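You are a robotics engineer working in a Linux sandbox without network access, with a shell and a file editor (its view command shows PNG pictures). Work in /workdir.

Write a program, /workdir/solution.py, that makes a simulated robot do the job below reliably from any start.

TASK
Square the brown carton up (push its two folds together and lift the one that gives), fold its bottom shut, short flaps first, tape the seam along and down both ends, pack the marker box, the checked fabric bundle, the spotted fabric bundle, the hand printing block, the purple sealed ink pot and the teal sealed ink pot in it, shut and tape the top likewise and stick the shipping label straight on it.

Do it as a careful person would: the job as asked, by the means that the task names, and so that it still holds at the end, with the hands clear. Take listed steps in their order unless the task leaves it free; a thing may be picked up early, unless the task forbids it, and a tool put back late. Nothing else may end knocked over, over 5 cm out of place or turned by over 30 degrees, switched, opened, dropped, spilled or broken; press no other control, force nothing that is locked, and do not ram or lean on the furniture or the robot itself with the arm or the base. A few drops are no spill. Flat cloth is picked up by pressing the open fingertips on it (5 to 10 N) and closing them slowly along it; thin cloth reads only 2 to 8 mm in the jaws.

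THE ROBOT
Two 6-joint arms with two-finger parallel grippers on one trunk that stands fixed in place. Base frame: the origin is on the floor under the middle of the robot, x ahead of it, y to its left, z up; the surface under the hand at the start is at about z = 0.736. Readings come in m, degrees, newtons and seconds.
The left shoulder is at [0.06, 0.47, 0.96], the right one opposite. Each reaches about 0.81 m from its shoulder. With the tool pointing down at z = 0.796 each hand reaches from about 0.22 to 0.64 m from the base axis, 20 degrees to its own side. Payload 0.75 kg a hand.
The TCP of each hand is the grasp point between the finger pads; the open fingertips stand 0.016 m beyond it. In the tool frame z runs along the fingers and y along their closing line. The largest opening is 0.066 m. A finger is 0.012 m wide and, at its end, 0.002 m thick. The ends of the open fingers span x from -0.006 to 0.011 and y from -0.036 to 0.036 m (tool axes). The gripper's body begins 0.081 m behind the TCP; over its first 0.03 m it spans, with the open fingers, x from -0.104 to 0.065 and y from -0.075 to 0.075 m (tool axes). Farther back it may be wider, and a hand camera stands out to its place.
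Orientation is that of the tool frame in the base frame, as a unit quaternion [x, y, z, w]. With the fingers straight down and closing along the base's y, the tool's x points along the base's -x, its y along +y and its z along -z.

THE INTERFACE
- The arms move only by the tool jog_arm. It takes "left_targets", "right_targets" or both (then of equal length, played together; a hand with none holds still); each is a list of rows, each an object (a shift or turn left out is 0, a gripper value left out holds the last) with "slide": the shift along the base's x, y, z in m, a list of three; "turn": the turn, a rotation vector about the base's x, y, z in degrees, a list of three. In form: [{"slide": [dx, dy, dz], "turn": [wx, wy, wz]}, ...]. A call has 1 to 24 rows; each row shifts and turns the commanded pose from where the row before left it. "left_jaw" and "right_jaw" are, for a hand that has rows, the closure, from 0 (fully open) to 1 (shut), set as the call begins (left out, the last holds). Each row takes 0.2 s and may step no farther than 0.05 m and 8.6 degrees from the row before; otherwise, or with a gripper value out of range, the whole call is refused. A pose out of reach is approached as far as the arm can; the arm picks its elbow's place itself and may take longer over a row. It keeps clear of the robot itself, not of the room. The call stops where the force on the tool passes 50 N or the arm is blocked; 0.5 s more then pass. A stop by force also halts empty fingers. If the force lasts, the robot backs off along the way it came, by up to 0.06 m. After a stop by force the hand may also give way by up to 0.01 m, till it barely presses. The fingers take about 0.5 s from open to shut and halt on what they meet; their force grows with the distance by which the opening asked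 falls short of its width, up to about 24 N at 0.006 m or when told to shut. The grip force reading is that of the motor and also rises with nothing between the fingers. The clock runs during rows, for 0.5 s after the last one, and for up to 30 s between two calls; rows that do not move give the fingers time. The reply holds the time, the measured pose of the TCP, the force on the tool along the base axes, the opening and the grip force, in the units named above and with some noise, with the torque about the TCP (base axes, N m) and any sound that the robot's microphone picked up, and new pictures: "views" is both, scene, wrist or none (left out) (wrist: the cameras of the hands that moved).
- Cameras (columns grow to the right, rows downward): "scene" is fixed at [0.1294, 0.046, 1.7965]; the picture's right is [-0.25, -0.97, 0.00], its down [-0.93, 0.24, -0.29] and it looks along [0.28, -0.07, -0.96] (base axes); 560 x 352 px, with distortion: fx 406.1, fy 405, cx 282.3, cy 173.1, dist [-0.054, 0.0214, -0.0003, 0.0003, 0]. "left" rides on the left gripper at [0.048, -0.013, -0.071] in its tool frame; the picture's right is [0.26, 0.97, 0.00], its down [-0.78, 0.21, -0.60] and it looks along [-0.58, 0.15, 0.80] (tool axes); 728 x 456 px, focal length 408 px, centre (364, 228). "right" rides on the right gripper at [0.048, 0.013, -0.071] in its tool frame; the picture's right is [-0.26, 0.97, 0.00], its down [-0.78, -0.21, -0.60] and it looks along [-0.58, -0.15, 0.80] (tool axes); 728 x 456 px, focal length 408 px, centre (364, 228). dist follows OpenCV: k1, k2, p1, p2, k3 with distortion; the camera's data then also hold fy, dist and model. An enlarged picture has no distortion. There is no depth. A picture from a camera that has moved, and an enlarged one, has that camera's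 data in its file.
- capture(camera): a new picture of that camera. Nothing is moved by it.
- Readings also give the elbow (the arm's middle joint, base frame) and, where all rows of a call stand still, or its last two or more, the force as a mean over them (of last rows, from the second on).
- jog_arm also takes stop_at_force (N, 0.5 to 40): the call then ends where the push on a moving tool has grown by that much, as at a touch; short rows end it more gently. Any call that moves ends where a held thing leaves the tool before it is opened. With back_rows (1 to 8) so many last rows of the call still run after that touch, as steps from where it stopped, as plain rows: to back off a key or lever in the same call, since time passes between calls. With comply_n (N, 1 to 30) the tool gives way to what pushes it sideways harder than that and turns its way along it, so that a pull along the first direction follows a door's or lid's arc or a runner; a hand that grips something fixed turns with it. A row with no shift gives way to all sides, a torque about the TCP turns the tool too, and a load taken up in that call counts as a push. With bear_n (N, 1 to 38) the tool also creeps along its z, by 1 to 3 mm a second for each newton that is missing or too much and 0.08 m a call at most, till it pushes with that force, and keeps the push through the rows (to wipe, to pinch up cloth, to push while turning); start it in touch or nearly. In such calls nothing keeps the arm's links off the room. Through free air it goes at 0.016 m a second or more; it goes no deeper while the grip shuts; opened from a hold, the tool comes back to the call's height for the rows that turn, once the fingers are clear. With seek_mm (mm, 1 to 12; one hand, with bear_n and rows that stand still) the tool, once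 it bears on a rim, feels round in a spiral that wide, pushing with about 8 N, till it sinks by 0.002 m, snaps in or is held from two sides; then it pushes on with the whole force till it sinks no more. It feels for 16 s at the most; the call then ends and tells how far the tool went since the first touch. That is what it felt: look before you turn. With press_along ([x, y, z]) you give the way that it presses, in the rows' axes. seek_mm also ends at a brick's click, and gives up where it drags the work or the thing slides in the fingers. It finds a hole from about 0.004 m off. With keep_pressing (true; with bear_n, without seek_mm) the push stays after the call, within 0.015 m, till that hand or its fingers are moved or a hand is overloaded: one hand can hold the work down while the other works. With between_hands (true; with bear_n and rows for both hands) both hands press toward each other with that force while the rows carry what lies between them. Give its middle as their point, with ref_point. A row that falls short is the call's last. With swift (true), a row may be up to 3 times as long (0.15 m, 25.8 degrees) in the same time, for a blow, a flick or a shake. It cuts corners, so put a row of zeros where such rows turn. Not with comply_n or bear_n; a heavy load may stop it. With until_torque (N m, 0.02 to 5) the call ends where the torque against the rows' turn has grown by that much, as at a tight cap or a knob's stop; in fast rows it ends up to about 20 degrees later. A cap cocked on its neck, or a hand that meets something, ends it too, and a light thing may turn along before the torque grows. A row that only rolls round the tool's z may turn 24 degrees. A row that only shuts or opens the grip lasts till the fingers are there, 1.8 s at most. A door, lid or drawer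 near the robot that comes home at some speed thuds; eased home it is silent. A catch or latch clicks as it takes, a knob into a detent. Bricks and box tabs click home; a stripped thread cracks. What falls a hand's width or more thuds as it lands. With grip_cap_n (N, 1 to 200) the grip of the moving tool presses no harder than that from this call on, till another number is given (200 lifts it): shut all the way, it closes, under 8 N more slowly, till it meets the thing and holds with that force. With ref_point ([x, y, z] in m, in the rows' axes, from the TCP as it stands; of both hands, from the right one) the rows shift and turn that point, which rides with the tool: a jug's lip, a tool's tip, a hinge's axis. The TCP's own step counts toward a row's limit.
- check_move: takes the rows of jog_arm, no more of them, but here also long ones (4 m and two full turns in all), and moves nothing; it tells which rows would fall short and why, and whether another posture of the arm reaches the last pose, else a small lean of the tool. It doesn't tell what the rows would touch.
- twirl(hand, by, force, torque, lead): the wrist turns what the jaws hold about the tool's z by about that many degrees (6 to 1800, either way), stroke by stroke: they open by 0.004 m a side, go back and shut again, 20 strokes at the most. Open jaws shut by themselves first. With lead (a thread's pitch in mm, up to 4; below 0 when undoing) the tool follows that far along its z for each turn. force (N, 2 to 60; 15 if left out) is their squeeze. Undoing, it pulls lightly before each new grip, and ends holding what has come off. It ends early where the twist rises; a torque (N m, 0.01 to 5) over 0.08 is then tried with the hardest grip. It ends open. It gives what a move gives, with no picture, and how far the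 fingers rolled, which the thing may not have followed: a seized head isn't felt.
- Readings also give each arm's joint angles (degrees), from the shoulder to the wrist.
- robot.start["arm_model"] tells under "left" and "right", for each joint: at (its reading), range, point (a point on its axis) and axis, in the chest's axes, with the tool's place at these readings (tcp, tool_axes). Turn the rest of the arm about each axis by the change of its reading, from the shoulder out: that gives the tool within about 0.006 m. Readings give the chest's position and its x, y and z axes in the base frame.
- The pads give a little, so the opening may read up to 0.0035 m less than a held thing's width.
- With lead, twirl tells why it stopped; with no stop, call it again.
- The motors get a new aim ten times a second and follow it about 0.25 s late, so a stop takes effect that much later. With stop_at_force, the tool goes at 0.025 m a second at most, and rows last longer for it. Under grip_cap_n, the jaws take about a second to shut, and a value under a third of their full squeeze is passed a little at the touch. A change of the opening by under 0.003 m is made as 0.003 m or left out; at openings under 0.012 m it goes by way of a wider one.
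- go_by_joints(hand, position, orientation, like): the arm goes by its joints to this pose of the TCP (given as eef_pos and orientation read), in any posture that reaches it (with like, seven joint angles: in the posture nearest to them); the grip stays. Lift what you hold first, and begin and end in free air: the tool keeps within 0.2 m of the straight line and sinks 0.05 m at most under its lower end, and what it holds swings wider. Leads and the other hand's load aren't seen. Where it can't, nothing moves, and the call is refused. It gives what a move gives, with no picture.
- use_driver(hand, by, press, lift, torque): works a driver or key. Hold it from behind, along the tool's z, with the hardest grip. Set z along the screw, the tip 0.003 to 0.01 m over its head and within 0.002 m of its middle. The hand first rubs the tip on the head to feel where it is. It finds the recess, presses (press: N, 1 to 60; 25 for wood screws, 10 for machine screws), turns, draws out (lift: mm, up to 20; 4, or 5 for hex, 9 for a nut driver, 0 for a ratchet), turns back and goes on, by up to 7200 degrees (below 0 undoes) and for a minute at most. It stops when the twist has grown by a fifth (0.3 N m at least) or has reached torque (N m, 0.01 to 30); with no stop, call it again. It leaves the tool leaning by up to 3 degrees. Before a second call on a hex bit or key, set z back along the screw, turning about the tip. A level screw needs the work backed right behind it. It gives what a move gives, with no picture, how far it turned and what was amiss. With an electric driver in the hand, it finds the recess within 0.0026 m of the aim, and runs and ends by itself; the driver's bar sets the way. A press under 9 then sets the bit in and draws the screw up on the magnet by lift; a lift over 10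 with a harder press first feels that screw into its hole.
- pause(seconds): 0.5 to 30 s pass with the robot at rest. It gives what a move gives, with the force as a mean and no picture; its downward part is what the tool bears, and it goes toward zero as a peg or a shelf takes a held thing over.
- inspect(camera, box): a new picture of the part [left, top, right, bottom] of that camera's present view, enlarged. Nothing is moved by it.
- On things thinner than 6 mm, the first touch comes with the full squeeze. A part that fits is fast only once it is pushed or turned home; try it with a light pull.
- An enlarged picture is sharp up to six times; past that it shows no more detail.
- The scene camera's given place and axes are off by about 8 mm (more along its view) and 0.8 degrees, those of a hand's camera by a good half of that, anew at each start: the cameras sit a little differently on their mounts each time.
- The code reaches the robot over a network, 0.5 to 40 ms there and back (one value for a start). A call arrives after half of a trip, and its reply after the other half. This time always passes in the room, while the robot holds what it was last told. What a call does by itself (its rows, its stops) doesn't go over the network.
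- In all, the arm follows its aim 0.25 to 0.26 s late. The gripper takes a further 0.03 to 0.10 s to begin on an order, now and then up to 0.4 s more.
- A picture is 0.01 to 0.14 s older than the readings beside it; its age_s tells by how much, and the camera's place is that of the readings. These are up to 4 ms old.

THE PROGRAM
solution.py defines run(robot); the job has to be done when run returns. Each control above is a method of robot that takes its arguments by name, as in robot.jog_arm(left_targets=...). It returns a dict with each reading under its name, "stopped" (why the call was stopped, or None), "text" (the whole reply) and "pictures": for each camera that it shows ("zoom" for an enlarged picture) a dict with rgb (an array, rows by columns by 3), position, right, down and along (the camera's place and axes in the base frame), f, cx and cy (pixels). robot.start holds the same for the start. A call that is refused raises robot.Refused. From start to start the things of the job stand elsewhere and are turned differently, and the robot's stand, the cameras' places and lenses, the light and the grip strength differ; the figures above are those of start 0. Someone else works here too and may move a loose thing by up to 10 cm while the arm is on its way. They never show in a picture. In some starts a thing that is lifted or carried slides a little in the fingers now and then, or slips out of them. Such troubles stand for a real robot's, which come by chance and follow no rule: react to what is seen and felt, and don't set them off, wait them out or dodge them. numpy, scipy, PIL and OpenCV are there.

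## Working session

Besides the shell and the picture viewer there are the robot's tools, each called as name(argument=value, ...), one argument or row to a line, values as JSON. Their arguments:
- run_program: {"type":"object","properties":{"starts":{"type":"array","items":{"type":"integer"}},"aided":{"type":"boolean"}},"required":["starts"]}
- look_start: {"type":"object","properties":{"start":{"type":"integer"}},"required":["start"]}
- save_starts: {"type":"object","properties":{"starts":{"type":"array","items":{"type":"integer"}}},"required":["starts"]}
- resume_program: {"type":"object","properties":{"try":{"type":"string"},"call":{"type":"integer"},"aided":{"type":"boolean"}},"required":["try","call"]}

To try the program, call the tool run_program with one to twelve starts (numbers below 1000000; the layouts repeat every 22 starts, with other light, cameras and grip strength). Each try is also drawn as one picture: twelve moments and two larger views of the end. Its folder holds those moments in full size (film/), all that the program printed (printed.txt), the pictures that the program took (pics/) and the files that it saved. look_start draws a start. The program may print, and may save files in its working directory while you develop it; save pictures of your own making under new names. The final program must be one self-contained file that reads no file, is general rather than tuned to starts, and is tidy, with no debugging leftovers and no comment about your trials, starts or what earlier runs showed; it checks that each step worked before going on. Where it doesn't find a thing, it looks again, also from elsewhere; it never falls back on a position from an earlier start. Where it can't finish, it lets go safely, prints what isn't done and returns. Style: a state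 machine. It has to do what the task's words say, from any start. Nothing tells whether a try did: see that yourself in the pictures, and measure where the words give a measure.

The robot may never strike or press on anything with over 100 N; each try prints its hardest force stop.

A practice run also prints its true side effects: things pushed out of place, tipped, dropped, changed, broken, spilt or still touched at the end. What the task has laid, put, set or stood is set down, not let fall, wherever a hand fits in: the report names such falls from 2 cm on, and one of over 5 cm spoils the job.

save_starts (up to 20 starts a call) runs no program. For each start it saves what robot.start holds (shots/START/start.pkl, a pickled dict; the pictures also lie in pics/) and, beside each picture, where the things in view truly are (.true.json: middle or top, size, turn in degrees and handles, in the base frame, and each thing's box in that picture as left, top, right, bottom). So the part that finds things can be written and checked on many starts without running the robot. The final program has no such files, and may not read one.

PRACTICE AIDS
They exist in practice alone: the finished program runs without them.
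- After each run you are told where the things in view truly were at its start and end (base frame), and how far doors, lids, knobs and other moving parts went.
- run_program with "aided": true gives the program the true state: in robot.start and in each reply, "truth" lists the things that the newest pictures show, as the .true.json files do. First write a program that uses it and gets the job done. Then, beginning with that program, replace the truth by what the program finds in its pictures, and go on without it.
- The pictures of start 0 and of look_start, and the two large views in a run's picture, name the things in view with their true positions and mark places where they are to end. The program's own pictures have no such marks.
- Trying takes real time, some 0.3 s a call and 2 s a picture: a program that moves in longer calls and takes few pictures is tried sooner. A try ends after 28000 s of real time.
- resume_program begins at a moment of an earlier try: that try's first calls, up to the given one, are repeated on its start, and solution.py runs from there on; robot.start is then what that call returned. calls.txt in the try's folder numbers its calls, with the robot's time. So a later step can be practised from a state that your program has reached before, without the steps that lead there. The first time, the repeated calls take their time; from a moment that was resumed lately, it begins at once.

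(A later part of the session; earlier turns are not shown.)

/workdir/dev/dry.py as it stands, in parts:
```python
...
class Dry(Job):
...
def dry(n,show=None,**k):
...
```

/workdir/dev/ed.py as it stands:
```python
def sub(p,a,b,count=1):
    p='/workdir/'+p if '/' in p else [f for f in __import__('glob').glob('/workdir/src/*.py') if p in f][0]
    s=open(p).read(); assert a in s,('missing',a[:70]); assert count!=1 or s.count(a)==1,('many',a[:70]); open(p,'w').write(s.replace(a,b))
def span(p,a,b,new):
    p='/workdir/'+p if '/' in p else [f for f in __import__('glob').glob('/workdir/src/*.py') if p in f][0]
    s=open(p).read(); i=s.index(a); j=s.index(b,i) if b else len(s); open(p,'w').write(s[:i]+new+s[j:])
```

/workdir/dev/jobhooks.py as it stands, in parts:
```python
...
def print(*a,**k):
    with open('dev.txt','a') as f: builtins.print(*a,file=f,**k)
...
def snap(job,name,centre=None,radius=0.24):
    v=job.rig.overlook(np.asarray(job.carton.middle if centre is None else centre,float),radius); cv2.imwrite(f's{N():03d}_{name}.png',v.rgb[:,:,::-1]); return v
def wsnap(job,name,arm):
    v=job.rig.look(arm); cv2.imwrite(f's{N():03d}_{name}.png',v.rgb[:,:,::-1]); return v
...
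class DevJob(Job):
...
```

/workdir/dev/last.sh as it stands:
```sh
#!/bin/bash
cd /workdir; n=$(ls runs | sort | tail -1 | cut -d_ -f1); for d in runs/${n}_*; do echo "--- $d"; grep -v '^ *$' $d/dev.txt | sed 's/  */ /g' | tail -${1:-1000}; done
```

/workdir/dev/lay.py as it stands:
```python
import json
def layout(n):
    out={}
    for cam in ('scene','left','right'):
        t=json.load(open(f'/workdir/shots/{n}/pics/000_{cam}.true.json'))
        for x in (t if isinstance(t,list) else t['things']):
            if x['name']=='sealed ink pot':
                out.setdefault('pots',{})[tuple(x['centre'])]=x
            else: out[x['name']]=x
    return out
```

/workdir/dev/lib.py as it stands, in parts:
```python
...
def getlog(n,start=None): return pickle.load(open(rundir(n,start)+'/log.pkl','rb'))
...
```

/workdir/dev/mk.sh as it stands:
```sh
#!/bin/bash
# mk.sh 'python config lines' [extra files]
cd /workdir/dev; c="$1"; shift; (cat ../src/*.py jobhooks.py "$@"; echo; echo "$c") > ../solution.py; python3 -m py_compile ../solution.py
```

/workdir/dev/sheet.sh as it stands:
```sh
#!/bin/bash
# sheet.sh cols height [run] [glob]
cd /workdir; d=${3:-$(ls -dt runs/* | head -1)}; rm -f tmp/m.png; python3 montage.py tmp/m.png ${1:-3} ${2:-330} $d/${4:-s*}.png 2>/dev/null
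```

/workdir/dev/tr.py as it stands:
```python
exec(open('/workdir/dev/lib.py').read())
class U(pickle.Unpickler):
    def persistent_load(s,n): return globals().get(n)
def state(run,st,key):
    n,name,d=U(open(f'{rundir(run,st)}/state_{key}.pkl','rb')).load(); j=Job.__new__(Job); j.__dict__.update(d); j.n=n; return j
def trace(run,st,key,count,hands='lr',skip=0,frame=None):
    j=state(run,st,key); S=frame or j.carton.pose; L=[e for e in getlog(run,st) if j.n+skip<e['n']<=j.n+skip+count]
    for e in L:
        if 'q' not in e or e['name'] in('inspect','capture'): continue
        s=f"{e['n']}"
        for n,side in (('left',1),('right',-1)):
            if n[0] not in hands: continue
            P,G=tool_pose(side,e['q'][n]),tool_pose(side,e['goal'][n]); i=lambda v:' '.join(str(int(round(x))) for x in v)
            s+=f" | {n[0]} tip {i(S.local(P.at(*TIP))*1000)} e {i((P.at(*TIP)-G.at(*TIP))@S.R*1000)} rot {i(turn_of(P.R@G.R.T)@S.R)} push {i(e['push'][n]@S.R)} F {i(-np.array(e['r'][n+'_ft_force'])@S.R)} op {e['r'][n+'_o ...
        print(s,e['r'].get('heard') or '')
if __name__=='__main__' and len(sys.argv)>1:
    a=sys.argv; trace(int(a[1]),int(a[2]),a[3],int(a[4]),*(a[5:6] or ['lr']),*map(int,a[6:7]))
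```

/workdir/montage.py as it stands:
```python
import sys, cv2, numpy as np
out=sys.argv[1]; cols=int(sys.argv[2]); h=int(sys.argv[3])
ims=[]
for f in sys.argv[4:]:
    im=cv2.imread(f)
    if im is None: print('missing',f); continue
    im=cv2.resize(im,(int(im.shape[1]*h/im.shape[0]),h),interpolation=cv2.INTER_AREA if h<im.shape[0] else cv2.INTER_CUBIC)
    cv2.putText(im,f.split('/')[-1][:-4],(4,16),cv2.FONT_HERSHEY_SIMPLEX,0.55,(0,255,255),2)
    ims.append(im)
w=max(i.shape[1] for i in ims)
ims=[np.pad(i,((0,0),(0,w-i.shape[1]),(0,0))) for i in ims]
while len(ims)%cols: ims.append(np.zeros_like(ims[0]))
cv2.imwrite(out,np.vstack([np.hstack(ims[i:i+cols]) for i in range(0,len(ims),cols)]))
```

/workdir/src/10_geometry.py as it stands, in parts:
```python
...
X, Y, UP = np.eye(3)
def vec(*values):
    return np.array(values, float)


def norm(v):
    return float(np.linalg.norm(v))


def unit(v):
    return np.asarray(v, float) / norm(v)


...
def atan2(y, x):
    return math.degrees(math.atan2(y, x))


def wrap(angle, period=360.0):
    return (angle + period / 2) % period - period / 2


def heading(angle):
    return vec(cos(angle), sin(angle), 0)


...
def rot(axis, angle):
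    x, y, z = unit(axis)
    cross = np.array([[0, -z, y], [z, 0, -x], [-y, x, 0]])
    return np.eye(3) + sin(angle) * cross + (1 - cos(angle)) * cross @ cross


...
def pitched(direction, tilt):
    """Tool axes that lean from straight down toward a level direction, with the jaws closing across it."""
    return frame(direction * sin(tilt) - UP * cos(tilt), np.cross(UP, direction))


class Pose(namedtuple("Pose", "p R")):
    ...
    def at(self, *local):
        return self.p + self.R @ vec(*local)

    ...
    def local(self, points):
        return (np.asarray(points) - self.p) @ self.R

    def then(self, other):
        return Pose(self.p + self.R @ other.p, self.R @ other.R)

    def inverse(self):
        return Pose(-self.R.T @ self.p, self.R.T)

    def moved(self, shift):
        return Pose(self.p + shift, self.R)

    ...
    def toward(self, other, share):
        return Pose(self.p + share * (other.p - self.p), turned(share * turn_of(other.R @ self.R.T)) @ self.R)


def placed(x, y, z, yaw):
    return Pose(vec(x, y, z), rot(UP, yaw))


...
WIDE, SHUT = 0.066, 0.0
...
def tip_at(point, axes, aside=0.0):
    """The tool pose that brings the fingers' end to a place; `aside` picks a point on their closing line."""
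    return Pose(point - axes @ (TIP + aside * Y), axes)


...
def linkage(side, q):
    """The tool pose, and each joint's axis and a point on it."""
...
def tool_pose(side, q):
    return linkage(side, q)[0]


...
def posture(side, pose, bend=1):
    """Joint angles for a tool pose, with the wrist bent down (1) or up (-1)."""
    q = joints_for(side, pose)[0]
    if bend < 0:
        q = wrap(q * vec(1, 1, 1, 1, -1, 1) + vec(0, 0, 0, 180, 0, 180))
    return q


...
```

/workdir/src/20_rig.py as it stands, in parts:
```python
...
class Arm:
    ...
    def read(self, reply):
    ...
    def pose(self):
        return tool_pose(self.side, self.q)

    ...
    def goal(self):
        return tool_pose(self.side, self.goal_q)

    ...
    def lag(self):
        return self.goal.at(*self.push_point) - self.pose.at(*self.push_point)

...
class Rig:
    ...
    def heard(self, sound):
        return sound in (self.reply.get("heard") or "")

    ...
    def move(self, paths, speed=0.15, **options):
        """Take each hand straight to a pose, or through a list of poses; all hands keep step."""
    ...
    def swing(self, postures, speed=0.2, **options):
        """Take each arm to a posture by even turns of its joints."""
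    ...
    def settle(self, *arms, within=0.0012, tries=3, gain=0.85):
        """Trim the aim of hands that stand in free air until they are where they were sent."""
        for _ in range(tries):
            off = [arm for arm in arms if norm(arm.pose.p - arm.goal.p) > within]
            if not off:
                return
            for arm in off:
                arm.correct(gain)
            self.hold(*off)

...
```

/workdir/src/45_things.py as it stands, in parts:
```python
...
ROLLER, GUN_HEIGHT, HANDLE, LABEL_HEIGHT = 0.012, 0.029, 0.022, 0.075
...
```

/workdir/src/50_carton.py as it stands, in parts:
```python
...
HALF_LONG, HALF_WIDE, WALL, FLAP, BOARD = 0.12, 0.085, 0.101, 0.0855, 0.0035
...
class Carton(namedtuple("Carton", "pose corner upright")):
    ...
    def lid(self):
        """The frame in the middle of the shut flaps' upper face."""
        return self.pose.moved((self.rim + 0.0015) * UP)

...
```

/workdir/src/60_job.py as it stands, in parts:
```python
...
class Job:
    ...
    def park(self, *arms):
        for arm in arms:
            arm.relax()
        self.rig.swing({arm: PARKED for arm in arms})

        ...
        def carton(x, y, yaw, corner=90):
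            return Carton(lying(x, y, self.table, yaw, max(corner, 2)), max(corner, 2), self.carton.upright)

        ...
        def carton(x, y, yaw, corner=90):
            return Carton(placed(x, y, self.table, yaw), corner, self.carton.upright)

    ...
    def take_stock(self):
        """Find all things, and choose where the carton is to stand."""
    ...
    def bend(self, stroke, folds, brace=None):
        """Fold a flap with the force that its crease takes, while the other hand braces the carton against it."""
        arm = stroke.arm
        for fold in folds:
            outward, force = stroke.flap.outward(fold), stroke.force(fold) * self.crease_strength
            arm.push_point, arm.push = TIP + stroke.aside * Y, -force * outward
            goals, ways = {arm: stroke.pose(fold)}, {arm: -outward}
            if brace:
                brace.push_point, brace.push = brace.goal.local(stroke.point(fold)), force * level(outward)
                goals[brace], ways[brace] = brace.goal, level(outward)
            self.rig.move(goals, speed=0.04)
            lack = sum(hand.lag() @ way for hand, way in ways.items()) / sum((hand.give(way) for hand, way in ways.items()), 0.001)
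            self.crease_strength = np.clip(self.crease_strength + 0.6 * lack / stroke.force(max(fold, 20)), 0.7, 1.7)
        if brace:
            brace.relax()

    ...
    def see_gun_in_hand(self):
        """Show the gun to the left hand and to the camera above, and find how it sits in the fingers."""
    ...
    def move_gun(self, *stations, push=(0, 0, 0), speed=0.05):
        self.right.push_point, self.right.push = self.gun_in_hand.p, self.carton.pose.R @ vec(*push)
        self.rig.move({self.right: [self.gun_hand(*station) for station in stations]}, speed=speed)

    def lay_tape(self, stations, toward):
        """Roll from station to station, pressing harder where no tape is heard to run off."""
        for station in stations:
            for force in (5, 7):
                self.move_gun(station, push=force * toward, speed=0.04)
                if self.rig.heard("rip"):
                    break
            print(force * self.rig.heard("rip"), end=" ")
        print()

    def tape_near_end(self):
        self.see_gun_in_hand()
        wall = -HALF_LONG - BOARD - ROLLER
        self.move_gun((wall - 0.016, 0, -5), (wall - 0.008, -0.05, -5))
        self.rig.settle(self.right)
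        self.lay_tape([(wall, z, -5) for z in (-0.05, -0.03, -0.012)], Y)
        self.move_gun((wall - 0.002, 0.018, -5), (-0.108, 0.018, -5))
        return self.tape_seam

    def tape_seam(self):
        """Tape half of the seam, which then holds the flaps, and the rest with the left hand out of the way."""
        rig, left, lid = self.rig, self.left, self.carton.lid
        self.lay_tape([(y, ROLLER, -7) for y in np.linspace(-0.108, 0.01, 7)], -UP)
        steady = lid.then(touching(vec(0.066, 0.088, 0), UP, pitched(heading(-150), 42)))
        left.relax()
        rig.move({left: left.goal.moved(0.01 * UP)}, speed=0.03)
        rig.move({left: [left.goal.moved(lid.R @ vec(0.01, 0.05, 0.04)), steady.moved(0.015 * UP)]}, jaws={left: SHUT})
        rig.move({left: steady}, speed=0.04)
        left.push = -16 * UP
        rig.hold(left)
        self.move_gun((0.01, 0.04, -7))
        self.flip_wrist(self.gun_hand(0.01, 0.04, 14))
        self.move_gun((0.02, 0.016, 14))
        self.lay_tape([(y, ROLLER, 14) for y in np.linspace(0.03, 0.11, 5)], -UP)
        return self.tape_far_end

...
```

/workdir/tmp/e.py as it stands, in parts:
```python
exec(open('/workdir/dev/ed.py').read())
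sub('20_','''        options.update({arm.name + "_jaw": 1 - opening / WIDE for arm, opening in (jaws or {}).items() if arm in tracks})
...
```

View /workdir/tmp/m.png

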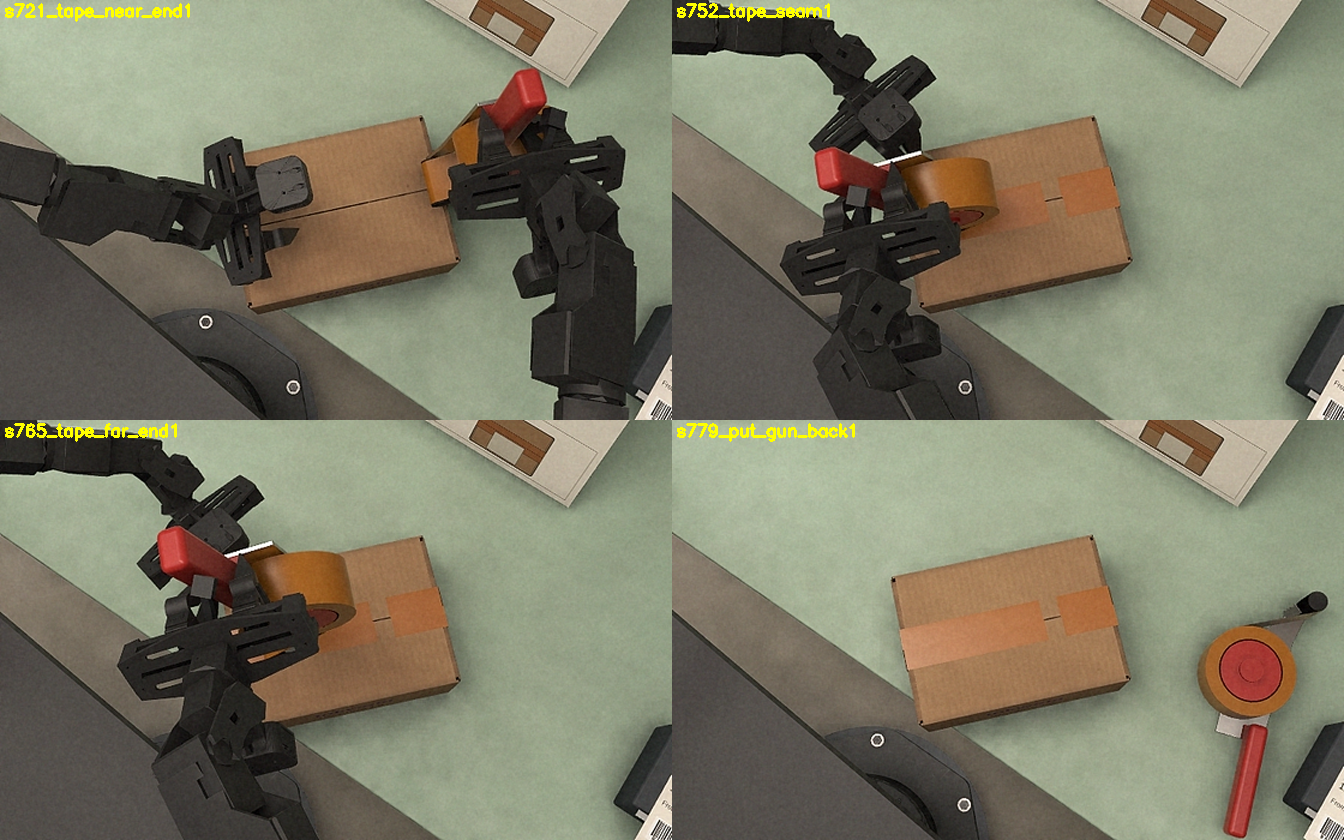

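```bash
cd /workdir; python dev/tr.py 081 1 tape_near_end 62 r 6 | cut -c1-120
```

```text
207 | r tip 21 -194 287 e 0 -2 -15 rot 0 2 0 push 0 0 0 F -19 11 2 op 21.7 
208 | r tip 21 -190 299 e 0 1 -3 rot 0 0 0 push 0 0 0 F -14 8 4 op 21.7 
209 | r tip 22 -193 304 e 1 -1 2 rot 0 0 0 push 0 0 0 F -4 1 10 op 21.7 
210 | r tip 22 -193 304 e 1 -1 3 rot 0 0 0 push 0 0 0 F -18 11 3 op 21.7 
211 | r tip 21 -183 302 e 0 1 0 rot 1 0 -1 push 0 5 0 F -17 14 3 op 22.0 rip
212 | r tip 21 -181 319 e 0 3 -3 rot 1 0 0 push 0 5 0 F -4 7 11 op 22.0 rip
213 | r tip 21 -181 338 e 0 3 -2 rot 1 0 0 push 0 5 0 F -3 6 11 op 22.0 rip
214 | r tip 20 -157 372 e -1 0 2 rot 0 0 0 push 0 0 0 F -20 11 -1 op 22.0 
216 | r tip 18 -162 365 e -3 0 3 rot 0 0 0 push 0 0 -5 F 8 -5 0 op 22.0 rip
217 | r tip 18 -145 365 e -3 -3 3 rot -1 0 0 push 0 0 -5 F -16 9 -6 op 21.7 rip
218 | r tip 19 -127 365 e -2 -4 3 rot -1 0 0 push 0 0 -5 F -15 8 -6 op 21.7 rip
219 | r tip 20 -107 365 e -1 -4 3 rot -1 0 0 push 0 0 -5 F -15 6 -6 op 21.7 rip
220 | r tip 19 -87 365 e -2 -4 3 rot -1 -1 0 push 0 0 -5 F -15 5 -5 op 21.7 rip
221 | r tip 20 -68 365 e -1 -4 3 rot -1 -1 0 push 0 0 -5 F -16 5 -6 op 21.7 rip
222 | r tip 19 -48 365 e -2 -4 3 rot 0 0 0 push 0 0 -5 F -15 4 -6 op 21.7 rip
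223 | r tip 19 -47 365 e -2 -3 3 rot 0 0 0 push 0 0 -5 F -15 5 -6 op 21.7 
224 | r tip 19 -47 365 e -2 -3 3 rot 0 0 0 push 0 0 -5 F -14 4 -5 op 21.7 
225 | r tip 19 -47 365 e -3 -2 3 rot 0 0 0 push 0 0 -5 F -15 4 -6 op 21.7 
226 | r tip 19 -47 365 e -3 -2 3 rot 0 0 0 push 0 0 -5 F -15 5 -6 op 21.7 
227 | r tip 19 -47 365 e -3 -2 3 rot 0 0 0 push 0 0 -5 F -15 5 -6 op 21.7 
228 | r tip 18 -44 393 e -3 0 3 rot 0 0 0 push 0 0 0 F 14 -2 11 op 21.7 
229 | r tip -51 -12 393 e -2 -1 1 rot 1 0 0 push 0 0 0 F -13 2 2 op 21.7 
230 | r tip -74 -5 384 e -2 -1 0 rot 0 0 0 push 0 0 0 F -14 1 2 op 21.7 
231 | r tip -60 -2 390 e -81 -20 -9 rot 6 -26 -1 push 0 0 0 F 10 1 4 op 21.7 
232 | r tip 16 18 400 e -5 1 1 rot 1 0 0 push 0 0 0 F 14 2 12 op 21.7 
233 | r tip 21 18 399 e 0 1 0 rot 0 0 0 push 0 0 0 F 14 2 10 op 21.7 
234 | r tip 22 28 376 e 1 0 1 rot 0 0 0 push 0 0 0 F -13 0 -1 op 21.7 
235 | r tip 22 34 373 e 1 -3 2 rot -1 0 0 push 0 0 -5 F 0 1 -6 op 21.7 rip
236 | r tip 23 51 373 e 2 -6 2 rot -1 0 0 push 0 0 -5 F 6 3 -2 op 21.7 
237 | r tip 23 53 373 e 2 -5 2 rot -1 0 0 push 0 0 -7 F -1 -1 -8 op 21.7 rip
238 | r tip 23 71 373 e 2 -6 2 rot -1 0 0 push 0 0 -5 F 11 4 2 op 21.7 
239 | r tip 23 72 373 e 2 -6 2 rot -1 0 0 push 0 0 -7 F 4 2 -4 op 21.7 rip
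240 | r tip 22 92 373 e 1 -5 2 rot -1 0 0 push 0 0 -5 F 9 3 -1 op 21.7 
241 | r tip 23 92 373 e 2 -5 2 rot -1 0 0 push 0 0 -7 F 9 5 -1 op 21.7 
242 | r tip 22 114 373 e 0 -4 2 rot -1 0 0 push 0 0 -5 F 4 2 -2 op 21.7 rip
244 | r tip 20 253 317 e -1 2 0 rot 1 0 0 push 0 0 0 F 15 14 7 op 21.7 
245 | r tip 21 250 317 e 0 0 -1 rot 0 0 0 push 0 0 0 F 1 0 0 op 21.7 
246 | r tip 22 249 303 e 1 -4 2 rot -1 0 0 push 0 -5 0 F -1 -4 0 op 22.0 rip
247 | r tip 23 250 284 e 2 -3 2 rot -1 1 0 push 0 -5 0 F 0 -6 -2 op 22.0 
248 | r tip 23 250 280 e 2 -4 -2 rot -2 1 0 push 0 -7 0 F 3 -3 0 op 22.2 rip
249 | r tip 23 249 263 e 2 -4 1 rot -1 1 0 push 0 -5 0 F -1 -5 0 op 22.2 
250 | r tip 23 249 260 e 2 -4 -2 rot -1 1 0 push 0 -7 0 F -1 -8 0 op 22.2 
251 | r tip 23 212 288 e 2 -5 -5 rot -1 1 0 push 0 -2 0 F -17 -15 4 op 22.2 snap
252 | r tip 22 191 378 e 1 1 -6 rot -1 1 0 push 0 0 0 F -3 -1 9 op 22.0 
253 | r tip 23 81 451 e 2 -6 -8 rot -1 1 0 push 0 0 0 F -4 0 9 op 22.0 
255 | r tip 23 82 451 e 2 -6 -8 rot -1 1 0 push 0 0 0 F -4 -1 10 op 22.0 
256 | r tip -27 -204 495 e 90 61 111 rot 50 -56 -17 push 0 0 0 F -14 1 3 op 22.0 
257 | r tip -117 -263 376 e 0 2 -7 rot -1 2 1 push 0 0 0 F -13 7 5 op 21.7 
258 | r tip -179 -227 53 e -3 2 -2 rot 0 1 2 push 0 0 0 F -1 2 -2 op 21.7 
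259 | r tip -177 -229 54 e 0 0 0 rot 0 0 0 push 0 0 0 F 7 -4 -1 op 21.7 
260 | r tip -169 -234 17 e 8 -4 12 rot -1 -2 0 push 0 0 0 F 10 -6 -20 op 21.7 
261 | r tip -169 -234 17 e 8 -4 13 rot -1 -2 0 push 0 0 0 F 0 1 -1 op 44.7 
262 | r tip -172 -232 59 e 5 -2 5 rot -1 0 0 push 0 0 0 F -7 5 9 op 44.7 
263 | r tip -123 -261 303 e 2 -1 6 rot 0 0 0 push 0 0 0 F -1 -1 7 op 44.7 
264 | r tip -148 -285 334 e 1 2 -2 rot 0 0 0 push 0 0 0 F -1 0 8 op 44.7 
265 | r tip -157 -234 266 e 1 0 3 rot 0 0 0 push 0 0 0 F -7 2 4 op 44.7 
266 | r tip -472 -145 351 e 1 -1 1 rot 0 0 0 push 0 0 0 F 0 0 4 op 44.7 
```

```bash
cd /workdir; cat > dev/x.py <<'E'
def ends(self):
    rig=self.rig
    for arm,back,tilt,h in ((self.left,0.07,5,0.0),(self.right,0.07,5,0.0)):
        s=arm.side
        p=self.carton.lid.then(tip_at(vec(0,s*(HALF_LONG+back),h),pitched(-s*Y,tilt)))
        q=posture(s,p); print(q.round())
        rig.swing({arm:posture(s,p.moved(0.1*UP))},jaws={arm:WIDE}); rig.move({arm:p}); wsnap(self,'end'+arm.name,arm); rig.move({arm:p.moved(0.1*UP)}); self.park(arm)
    snap(self,'lid',self.carton.lid.p,0.14)
DevJob.ends=ends
E
dev/mk.sh "RESUME=('094_start1','end','ends')" x.py
```

```text
(no output)
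```

resume_program(
  try="094_start1",
  call=779,
  aided=true,
)

```text
start 1: the program ran to its end; ended at 1001 s after 6 calls; force stops 0; side effects: none; picture: runs/095_start1/film.png
truly, at the start (base frame, m): brown carton middle [0.454, 0.067, 0.736], turned -85.0 degrees; marker box middle [0.611, 0.305, 0.744], turned -89.0 degrees; brown carton inside top [0.41, 0.064, 0.822], turned -85.0 degrees; checked fabric bundle middle [0.352, 0.35, 0.75], turned -80.0 degrees; spotted fabric bundle middle [0.496, 0.361, 0.75], turned -80.0 degrees; hand printing block middle [0.514, 0.263, 0.755], turned -77.0 degrees; sealed ink pot middle [0.335, 0.248, 0.754], turned -65.0 degrees; sealed ink pot middle [0.424, 0.255, 0.754], turned -65.0 degrees; shipping label middle [0.492, -0.471, 0.809], turned -85.0 degrees; brown carton back bottom flap middle [0.374, -0.11, 0.745], turned to 0.0 degrees (shut 90.0, open 0.0); brown carton back wall middle [0.468, -0.102, 0.745], turned to 178.0 degrees (shut 90.0, open 0.0); brown carton front bottom flap middle [0.361, 0.06, 0.736], turned to 0.0 degrees (shut 90.0, open 0.0); brown carton left bottom flap middle [0.362, 0.095, 0.743], turned to 0.0 degrees (shut 90.0, open 0.0); brown carton left wall middle [0.452, 0.102, 0.743], turned to 2.0 degrees (shut 90.0, open 0.0); brown carton back top flap middle [0.561, -0.095, 0.745], turned to 0.0 degrees (shut 90.0, open 0.0); tissue paper pack middle [0.536, 0.56, 0.749], turned -83.0 degrees
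truly, at the end (base frame, m): brown carton middle [0.464, 0.03, 0.786], turned -39.0 degrees; shipping label middle [0.492, -0.471, 0.809], turned -85.0 degrees; label feeder middle [0.518, -0.469, 0.771], turned -85.0 degrees
truly, parts that move: brown carton back bottom flap turns from 90 (shut) to 0 (open) degrees: 0 at the start, 0 to 90 on the way, 90 at the end; brown carton back wall turns from 90 (shut) to 0 (open) degrees: 178 at the start, 90.4 to 178 on the way, 90.4 at the end; brown carton front bottom flap turns from 90 (shut) to 0 (open) degrees: 0 at the start, 0 to 90 on the way, 90 at the end; brown carton left bottom flap turns from 90 (shut) to 0 (open) degrees: 0 at the start, 0 to 89.8 on the way, 89.7 at the end; brown carton left wall turns from 90 (shut) to 0 (open) degrees: 2 at the start, 2 to 89.6 on the way, 89.5 at the end; brown carton back top flap turns from 90 (shut) to 0 (open) degrees: 0 at the start, -1 to 90.3 on the way, 90.2 at the end; brown carton front top flap turns from 90 (shut) to 0 (open) degrees: -1.2 at the start, -1.2 to 90.3 on the way, 90.3 at the end; brown carton left top flap turns from 90 (shut) to 0 (open) degrees: -0.9 at the start, -0.9 to 92.7 on the way, 90 at the end
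```

```bash
cd /workdir; dev/last.sh 90; dev/sheet.sh 2 420
```

```text
--- runs/095_start1
== 779 ends t=991 k=0.70
[ 63. 22. 100. -3. 53. 26.]
[ 31. 61. 29. 5. 92. -110.]
ends: the right arm cannot take the posture [ 31. 60. 12. 5. 110. -109.]
end 785
```

View /workdir/tmp/m.png

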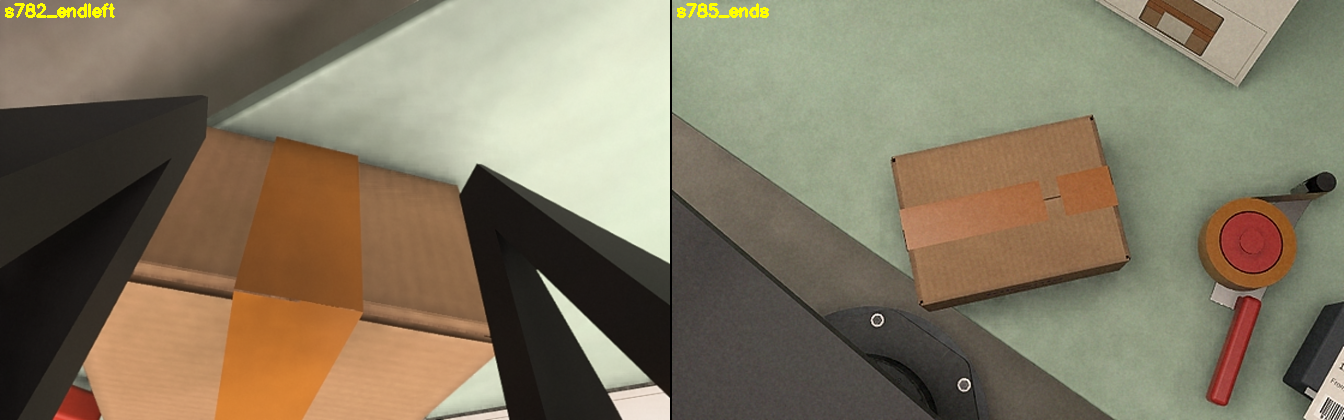

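```bash
cd /workdir; python - <<'E'
exec(open('dev/ed.py').read())
span('60_','    def lay_tape(','    def tape_seam','''    def lay_tape(self, start, end, toward):
        """Set the roller on the carton and roll it to another station; gives how often tape was heard to run off."""
        rig, right = self.rig, self.right
        way, rips = vec(0, *np.subtract(end, start)[:2]), 0
        stations = np.linspace(start, end, round(norm(way) / STEP) + 1)
        for index, station in enumerate(stations):
            if index == 0 or norm(right.lag()) > 0.014:
                self.move_gun(station - 0.009 * vec(*toward[1:], 0))
                rig.settle(right, within=0.002, gain=0.7)
            self.move_gun(station, push=6 * toward + 1.2 * unit(way) * (index > 0), speed=0.03)
            rips += rig.heard("rip")
            print("%d,%d" % tuple(self.carton.lid.local(right.pose.at(*self.gun_in_hand.p))[1:] * 1000), rig.reply.get("heard") or "", end="| ")
        print()
        return rips

    def tape_near_end(self):
        self.see_gun_in_hand()
        wall = -HALF_LONG - BOARD - ROLLER
        self.move_gun((wall - 0.016, 0, -5))
        self.lay_tape((wall, -0.075, -5), (wall, -0.01, -5), Y)
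        self.move_gun((wall - 0.002, 0.02, -5))
        return self.tape_seam

''')
sub('60_','self.lay_tape([(y, ROLLER, -7) for y in np.linspace(-0.108, 0.01, 7)], -UP)','self.lay_tape((-0.108, ROLLER, -7), (0.01, ROLLER, -7), -UP)')
sub('60_','''        self.move_gun((0.02, 0.016, 14))
        self.lay_tape([(y, ROLLER, 14) for y in np.linspace(0.03, 0.11, 5)], -UP)''','''        self.lay_tape((0.015, ROLLER, 14), (0.114, ROLLER, 14), -UP)''')
sub('60_','''        self.rig.settle(self.right)
        self.lay_tape([(wall, z, 55) for z in (-0.011, -0.03, -0.05)], -Y)''','''        self.lay_tape((wall, -0.015, 55), (wall, -0.055, 57), -Y)''')
sub('20_','if norm(arm.pose.p - arm.goal.p) > within]','if norm(arm.lag()) > within]')
sub('60_','0.7, 1.7)','0.55, 1.7)')
E
dev/mk.sh "STEP=0.005; SNAPS='all'; RESUME=('094_start1','tape_near_end1')"
```

```text
(no output)
```

resume_program(
  try="094_start1",
  call=704,
  aided=true,
)

```text
start 1: the program ran to its end; ended at 1024 s after 126 calls; force stops 0; side effects: none; picture: runs/096_start1/film.png
truly, at the start (base frame, m): brown carton middle [0.454, 0.067, 0.736], turned -85.0 degrees; marker box middle [0.611, 0.305, 0.744], turned -89.0 degrees; brown carton inside top [0.41, 0.064, 0.822], turned -85.0 degrees; checked fabric bundle middle [0.352, 0.35, 0.75], turned -80.0 degrees; spotted fabric bundle middle [0.496, 0.361, 0.75], turned -80.0 degrees; hand printing block middle [0.514, 0.263, 0.755], turned -77.0 degrees; sealed ink pot middle [0.335, 0.248, 0.754], turned -65.0 degrees; sealed ink pot middle [0.424, 0.255, 0.754], turned -65.0 degrees; shipping label middle [0.492, -0.471, 0.809], turned -85.0 degrees; brown carton back bottom flap middle [0.374, -0.11, 0.745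], turned to 0.0 degrees (shut 90.0, open 0.0); brown carton back wall middle [0.468, -0.102, 0.745], turned to 178.0 degrees (shut 90.0, open 0.0); brown carton front bottom flap middle [0.361, 0.06, 0.736], turned to 0.0 degrees (shut 90.0, open 0.0); brown carton left bottom flap middle [0.362, 0.095, 0.743], turned to 0.0 degrees (shut 90.0, open 0.0); brown carton left wall middle [0.452, 0.102, 0.743], turned to 2.0 degrees (shut 90.0, open 0.0); brown carton back top flap middle [0.561, -0.095, 0.745], turned to 0.0 degrees (shut 90.0, open 0.0); tissue paper pack middle [0.536, 0.56, 0.749], turned -83.0 degrees
truly, at the end (base frame, m): brown carton middle [0.464, 0.03, 0.786], turned -39.0 degrees; shipping label middle [0.492, -0.471, 0.809], turned -85.0 degrees; label feeder middle [0.518, -0.469, 0.771], turned -85.0 degrees
truly, parts that move: brown carton back bottom flap turns from 90 (shut) to 0 (open) degrees: 0 at the start, 0 to 90 on the way, 90 at the end; brown carton back wall turns from 90 (shut) to 0 (open) degrees: 178 at the start, 90.4 to 178 on the way, 90.5 at the end; brown carton front bottom flap turns from 90 (shut) to 0 (open) degrees: 0 at the start, 0 to 90 on the way, 90 at the end; brown carton left bottom flap turns from 90 (shut) to 0 (open) degrees: 0 at the start, 0 to 89.8 on the way, 89.7 at the end; brown carton left wall turns from 90 (shut) to 0 (open) degrees: 2 at the start, 2 to 89.6 on the way, 89.5 at the end; brown carton back top flap turns from 90 (shut) to 0 (open) degrees: 0 at the start, -1 to 90.3 on the way, 90.1 at the end; brown carton front top flap turns from 90 (shut) to 0 (open) degrees: -1.2 at the start, -1.2 to 90.3 on the way, 90.3 at the end; brown carton left top flap turns from 90 (shut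) to 0 (open) degrees: -0.9 at the start, -0.9 to 92.7 on the way, 90 at the end
```

```bash
cd /workdir; dev/last.sh 90; dev/sheet.sh 2 330
```

```text
--- runs/096_start1
== 704 tape_near_end1 t=885 k=0.70
slip [ 1.4527 -0.0011 -0.0008]
 gun err [-2. -1. -4.] 85
-129,-74 rip| -126,-70 | -126,-64 | -126,-59 rip| -126,-53 | -126,-48 snap, rip| -126,-43 | -126,-38 | -125,-33 rip| -125,-28 | -126,-22 | -126,-17 | -125,-13 rip| -125,-8 | 
== 731 tape_seam1 t=913 k=0.70
-109,13 rip| -99,13 | -94,13 rip| -89,13 | -85,13 | -80,13 | -75,13 rip| -71,13 | -65,13 | -61,13 | -56,13 rip| -50,13 | -46,13 | -41,13 | -37,13 | -33,13 rip| -27,13 | -22,13 | -16,13 rip| -12,13 | -7,13 | -2,13 | 2,13 rip| 6,13 | 11,13 | 
14,11 | 16,11 | 24,11 rip| 29,11 | 34,11 | 39,11 | 46,12 rip| 49,12 | 54,11 | 60,12 | 64,12 rip| 70,11 | 74,12 | 79,12 | 84,12 rip| 89,12 | 94,12 | 99,12 | 105,12 rip| 112,12 | 115,12 | 
== 796 tape_far_end1 t=974 k=0.70
129,-12 rip| 128,-16 | 127,-25 | 127,-30 | 126,-35 rip| 127,-42 | 127,-44 | 127,-49 snap, rip| 127,-52 | 
== 814 put_gun_back1 t=997 k=0.70
 card 0.97 table 0.012 829 seen [ 0.409 -0.037] 51 th 90/None err [-1. 0. 1.] 0.2 t90 
end 830
```

```bash
cd /workdir; cat > dev/rl.py <<'E'
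exec(open('/workdir/dev/cv.py').read())
def roller(run,st,key,a,b):
    j=state(run,st,key); o=''
    for e in getlog(run,st):
        if a<=e['n']<=b and e['name']=='jog_arm' and 'right_targets' in e['kw']:
            g=j.carton.lid.inverse().then(tool_pose(-1,e['q']['right']).then(j.gun_in_hand))
            o+=f"{e['n']} {(g.p*1000).round().astype(int)} ln{atan2(-g.R[1,0],-g.R[2,0]):.0f} op{e['r']['right_opening']*1000:.1f} {e['r'].get('heard') or ''}| "
    print(o)
E
python - <<'E'
exec(open('/workdir/dev/rl.py').read())
roller(94,1,'tape_seam1',714,733); roller(94,1,'tape_seam1',751,764); roller(96,1,'tape_seam1',714,730);roller(96,1,'tape_seam1',797,814); roller(81,1,'tape_seam',210,217); roller(81,1,'tape_seam',242,253)
print([e['r']['text'] for e in getlog(96,1) if 'snap' in (e['r'].get('heard') or '')][0][-300:])
E
```

```text
714 [   1 -145  -50] ln-5 op21.7 | 715 [   2 -135  -48] ln-6 op22.0 rip| 716 [  -1 -132  -29] ln-6 op22.0 | 717 [   1 -127  -28] ln-7 op22.5 | 718 [   2 -125  -10] ln-7 op22.5 | 719 [   1 -124   -8] ln-7 op22.7 rip| 720 [   0 -111   20] ln-5 op22.0 | 722 [  -5 -123    9] ln-5 op22.0 rip| 723 [  -7 -124    8] ln-3 op22.0 | 724 [  -7 -124    8] ln-3 op22.0 | 725 [  -7 -121    9] ln-1 op22.0 | 726 [  -7 -121    8] ln-1 op22.0 | 727 [  -4 -104   11] ln-0 op23.8 | 728 [  -5 -103   11] ln-0 op23.8 | 729 [ -4 -93  13] ln1 op24.8 | 730 [ -3 -85  14] ln-0 op25.0 | 731 [ -1 -10  17] ln-7 op21.7 rip, snap, rip| 732 [ 3  1 17] ln-6 op21.7 | 733 [ 3  2 17] ln-7 op21.7 rip| 
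751 [  4 101  16] ln15 op22.0 rip| 753 [  0 146  -5] ln50 op22.0 | 754 [  0 142  -3] ln52 op22.0 rip| 755 [  0 142  -3] ln52 op22.0 | 756 [ -1 142  -2] ln52 op22.0 | 757 [  2 135   4] ln57 op22.0 rip| 758 [  9 134   3] ln60 op22.0 | 759 [  9 133   4] ln61 op21.7 | 760 [ 11 138  -5] ln62 op22.5 | 761 [ 10 139  -6] ln63 op22.5 | 762 [  9 131 -25] ln41 op22.2 snap| 763 [ -1 143  28] ln26 op21.7 rip, snap| 764 [ 1 69 98] ln16 op21.7 | 
714 [  -2 -144  -78] ln-5 op21.7 | 715 [   1 -146  -76] ln-5 op21.7 | 716 [   2 -130  -74] ln-6 op22.0 rip| 717 [   1 -126  -70] ln-6 op22.0 | 718 [   1 -126  -65] ln-6 op22.0 | 719 [   3 -127  -59] ln-6 op22.0 rip| 720 [   2 -126  -53] ln-6 op22.2 | 721 [   2 -126  -49] ln-6 op22.2 snap, rip| 722 [   2 -126  -43] ln-6 op22.2 | 723 [   1 -126  -38] ln-6 op22.2 | 724 [   2 -126  -34] ln-6 op22.2 rip| 725 [   1 -126  -28] ln-6 op22.2 | 726 [   1 -126  -23] ln-6 op22.2 | 727 [   2 -126  -18] ln-6 op22.2 | 728 [   1 -126  -13] ln-6 op22.2 rip| 729 [   0 -126   -9] ln-6 op22.2 | 730 [  -1 -139   21] ln-5 op22.0 | 
797 [ -1 146  -4] ln51 op21.7 | 798 [  1 150 -19] ln54 op21.7 | 799 [ -2 145 -17] ln55 op21.7 | 800 [  2 145 -18] ln55 op21.7 | 801 [  0 143 -15] ln55 op21.7 | 802 [  0 129 -13] ln56 op22.2 rip| 803 [  0 128 -16] ln56 op22.2 | 804 [ -2 128 -25] ln56 op22.2 | 805 [ -2 127 -31] ln56 op22.2 | 806 [ -2 127 -36] ln56 op22.2 rip| 807 [ -2 127 -42] ln57 op22.2 | 808 [ -1 127 -45] ln57 op22.5 | 809 [  2 127 -50] ln57 op22.5 snap, rip| 810 [  1 127 -52] ln57 op22.5 | 811 [  0 127 -46] ln41 op22.5 rip, snap| 812 [ -2 147  29] ln26 op22.0 | 813 [-3 73 93] ln15 op22.0 | 
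210 [   2 -145  -48] ln-5 op21.7 | 211 [   1 -132  -49] ln-6 op22.0 rip| 212 [  -1 -129  -32] ln-6 op22.0 rip| 213 [   0 -129  -13] ln-6 op22.0 rip| 214 [   1 -108   20] ln-5 op22.0 | 216 [  -3 -108   15] ln-7 op22.0 rip| 217 [ -3 -93  14] ln-6 op21.7 rip| 
242 [  0 104  15] ln15 op21.7 rip| 244 [ -2 145  -3] ln51 op21.7 | 245 [ -1 139  -1] ln52 op21.7 | 246 [  0 130  -7] ln56 op22.0 rip| 247 [  0 129 -25] ln56 op22.0 | 248 [  1 128 -28] ln57 op22.2 rip| 249 [  1 128 -46] ln56 op22.2 | 250 [  1 128 -48] ln57 op22.2 | 251 [  0 127 -48] ln41 op22.2 snap| 252 [ -1 149  25] ln26 op22.0 | 253 [-1 70 93] ln15 op22.0 | 
force: 33.0
right_joint angles: [26.8, 26.0, 0.0, 83.6, 38.9, 35.8, 134.4]
right_elbow: [0.225, -0.387, 1.2038]
right joints allow a turn about the tool's z of: [30.0, -310.0]
chest position: [-0.0, -0.0, 0.9599]
chest axes: [[1.0, 0.0, 0.0001], [0.0, 1.0, 0.0], [-0.0001, 0.0, 1.0]]
heard: snap, rip
```

View /workdir/tmp/m.png

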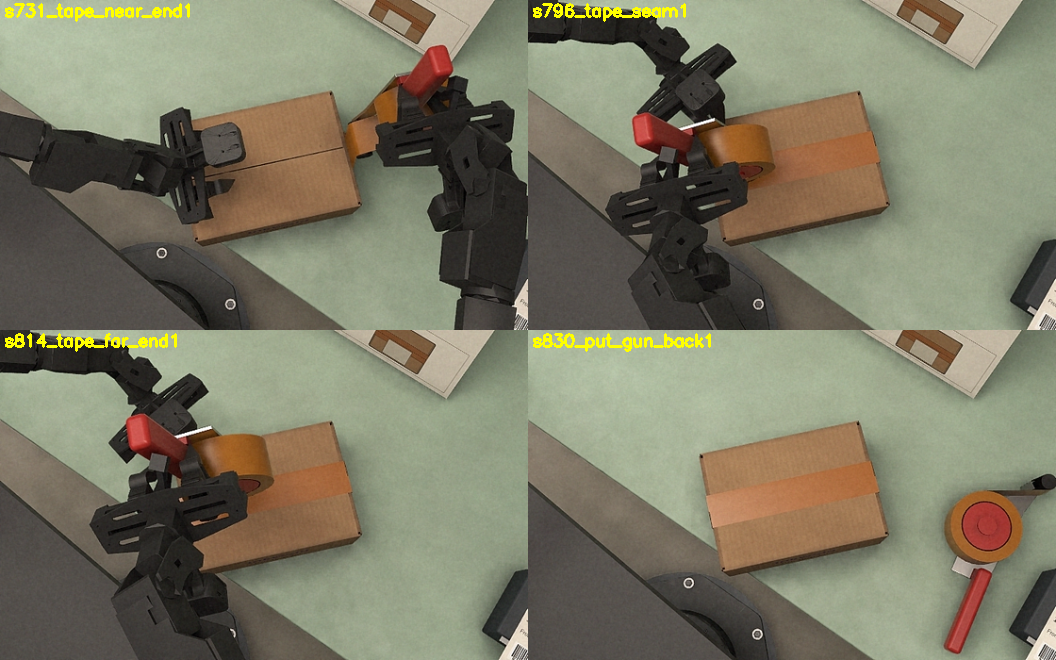

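```bash
cd /workdir; python - <<'E'
exec(open('/workdir/dev/dry.py').read())
for n in range(20):
    j=Dry(n); j.take_stock(); t=j.l['shipping label']; f=j.l.get('label feeder')
    B=placed(*t['centre'],wrap(t['yaw']+90,180)); S=j.taping_sites[1]
    o=f"{n} {B.p[:2].round(2)} {B.yaw:.0f} site {S.p[:2].round(2)} {S.yaw:.0f}"
    for a in (50,65,80):
        A=pitched(heading(a),78)@rot(UP,90)
        if A[0,0]<0: A=A@rot(UP,180)
        G=tip_at(vec(-0.051,-0.02,0),A)
        q=posture(-1,B.then(G)); E=S.then(placed(-0.0445,0,0.116,-90)).then(G); q2=posture(-1,E)
        o+=f" | {a}: {q[2:].round().astype(int)} w{linkage(-1,q)[2][3][0]:.2f} put w{linkage(-1,q2)[2][3][0]:.2f}"
    print(o)
print(q2.round(),f, A)
E
```

```text
0 [ 0.42 -0.49] 0 site [ 0.41 -0.04] 51 | 50: [134  80  79  96] w0.24 put w0.12 | 65: [123  66  84 104] w0.28 put w0.14 | 80: [112  56  91 110] w0.33 put w0.17
1 [ 0.49 -0.47] 5 site [ 0.41 -0.04] 51 | 50: [122  85  79 106] w0.32 put w0.12 | 65: [110  71  85 114] w0.37 put w0.14 | 80: [ 97  60  94 119] w0.42 put w0.17
2 [ 0.49 -0.48] 3 site [ 0.41 -0.04] 51 | 50: [124  86  79 105] w0.31 put w0.12 | 65: [112  71  85 112] w0.36 put w0.14 | 80: [ 99  60  93 118] w0.41 put w0.17
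3 [ 0.46 -0.48] 9 site [ 0.41 -0.04] 51 | 50: [122  76  82 107] w0.30 put w0.12 | 65: [110  64  89 113] w0.35 put w0.14 | 80: [ 98  54  98 117] w0.41 put w0.17
4 [ 0.52 -0.51] 23 site [ 0.41 -0.04] 51 | 50: [ 90  66  92 124] w0.42 put w0.12 | 65: [ 75  58 104 128] w0.47 put w0.14 | 80: [ 57  52 116 131] w0.53 put w0.17
5 [ 0.44 -0.5 ] -1 site [ 0.41 -0.04] 51 | 50: [133  82  79  97] w0.25 put w0.12 | 65: [121  69  84 105] w0.29 put w0.14 | 80: [110  58  91 111] w0.35 put w0.17
6 [ 0.4  -0.51] -5 site [ 0.41 -0.04] 51 | 50: [139  79  78  92] w0.20 put w0.12 | 65: [128  66  83 101] w0.24 put w0.14 | 80: [117  55  89 106] w0.29 put w0.17
7 [ 0.41 -0.52] -3 site [ 0.41 -0.04] 51 | 50: [135  78  79  96] w0.22 put w0.12 | 65: [124  65  84 104] w0.26 put w0.14 | 80: [113  54  91 109] w0.31 put w0.17
8 [ 0.48 -0.43] 6 site [ 0.41 -0.04] 51 | 50: [129  89  78 103] w0.31 put w0.12 | 65: [116  74  83 111] w0.36 put w0.14 | 80: [104  63  91 117] w0.42 put w0.17
9 [ 0.43 -0.52] 14 site [ 0.41 -0.04] 51 | 50: [115  63  87 109] w0.29 put w0.12 | 65: [104  53  95 113] w0.34 put w0.14 | 80: [ 92  45 104 115] w0.40 put w0.17
10 [ 0.4  -0.56] 3 site [ 0.41 -0.04] 51 | 50: [123  65  84 104] w0.22 put w0.12 | 65: [112  55  91 109] w0.27 put w0.14 | 80: [102  46  99 112] w0.32 put w0.17
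11 [ 0.34 -0.55] -14 site [ 0.41 -0.04] 51 | 50: [145  69  76  85] w0.11 put w0.12 | 65: [135  58  80  94] w0.15 put w0.14 | 80: [126  49  86  99] w0.20 put w0.17
12 [ 0.4 -0.5] -9 site [ 0.41 -0.04] 51 | 50: [145  86  78  86] w0.19 put w0.12 | 65: [134  71  80  96] w0.23 put w0.14 | 80: [124  59  85 103] w0.28 put w0.17
13 [ 0.62 -0.44] -21 site [ 0.45 -0.05] 47 | 50: [124 135  66 102] w0.38 put w0.16 | 65: [114 111  68 112] w0.41 put w0.17 | 80: [101  92  75 122] w0.45 put w0.20
14 [ 0.5 -0.5] 1 site [ 0.41 -0.04] 51 | 50: [121  85  79 106] w0.31 put w0.12 | 65: [108  71  85 114] w0.36 put w0.14 | 80: [ 95  60  94 119] w0.41 put w0.17
15 [ 0.41 -0.53] -6 site [ 0.41 -0.04] 51 | 50: [135  78  79  95] w0.20 put w0.12 | 65: [124  65  84 103] w0.25 put w0.14 | 80: [113  54  91 108] w0.30 put w0.17
16 [ 0.43 -0.5 ] -2 site [ 0.41 -0.04] 51 | 50: [135  82  79  95] w0.23 put w0.12 | 65: [124  68  83 103] w0.28 put w0.14 | 80: [113  57  90 109] w0.33 put w0.17
17 [ 0.41 -0.59] 23 site [ 0.41 -0.04] 51 | 50: [ 97  51  99 116] w0.31 put w0.12 | 65: [ 85  43 108 117] w0.36 put w0.14 | 80: [ 74  35 117 115] w0.42 put w0.17
18 [ 0.39 -0.53] -5 site [ 0.41 -0.04] 51 | 50: [137  74  79  93] w0.19 put w0.12 | 65: [126  62  84 101] w0.23 put w0.14 | 80: [116  52  90 106] w0.28 put w0.17
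19 [ 0.46 -0.47] 1 site [ 0.41 -0.04] 51 | 50: [133  87  78  99] w0.27 put w0.12 | 65: [121  72  83 108] w0.32 put w0.14 | 80: [109  61  91 113] w0.37 put w0.17
[  69.   30.  132. -149.   62.   81.] None [[ 0.9848 -0.0361  0.1699]
 [-0.1736 -0.2048  0.9633]
 [ 0.     -0.9781 -0.2079]]
```

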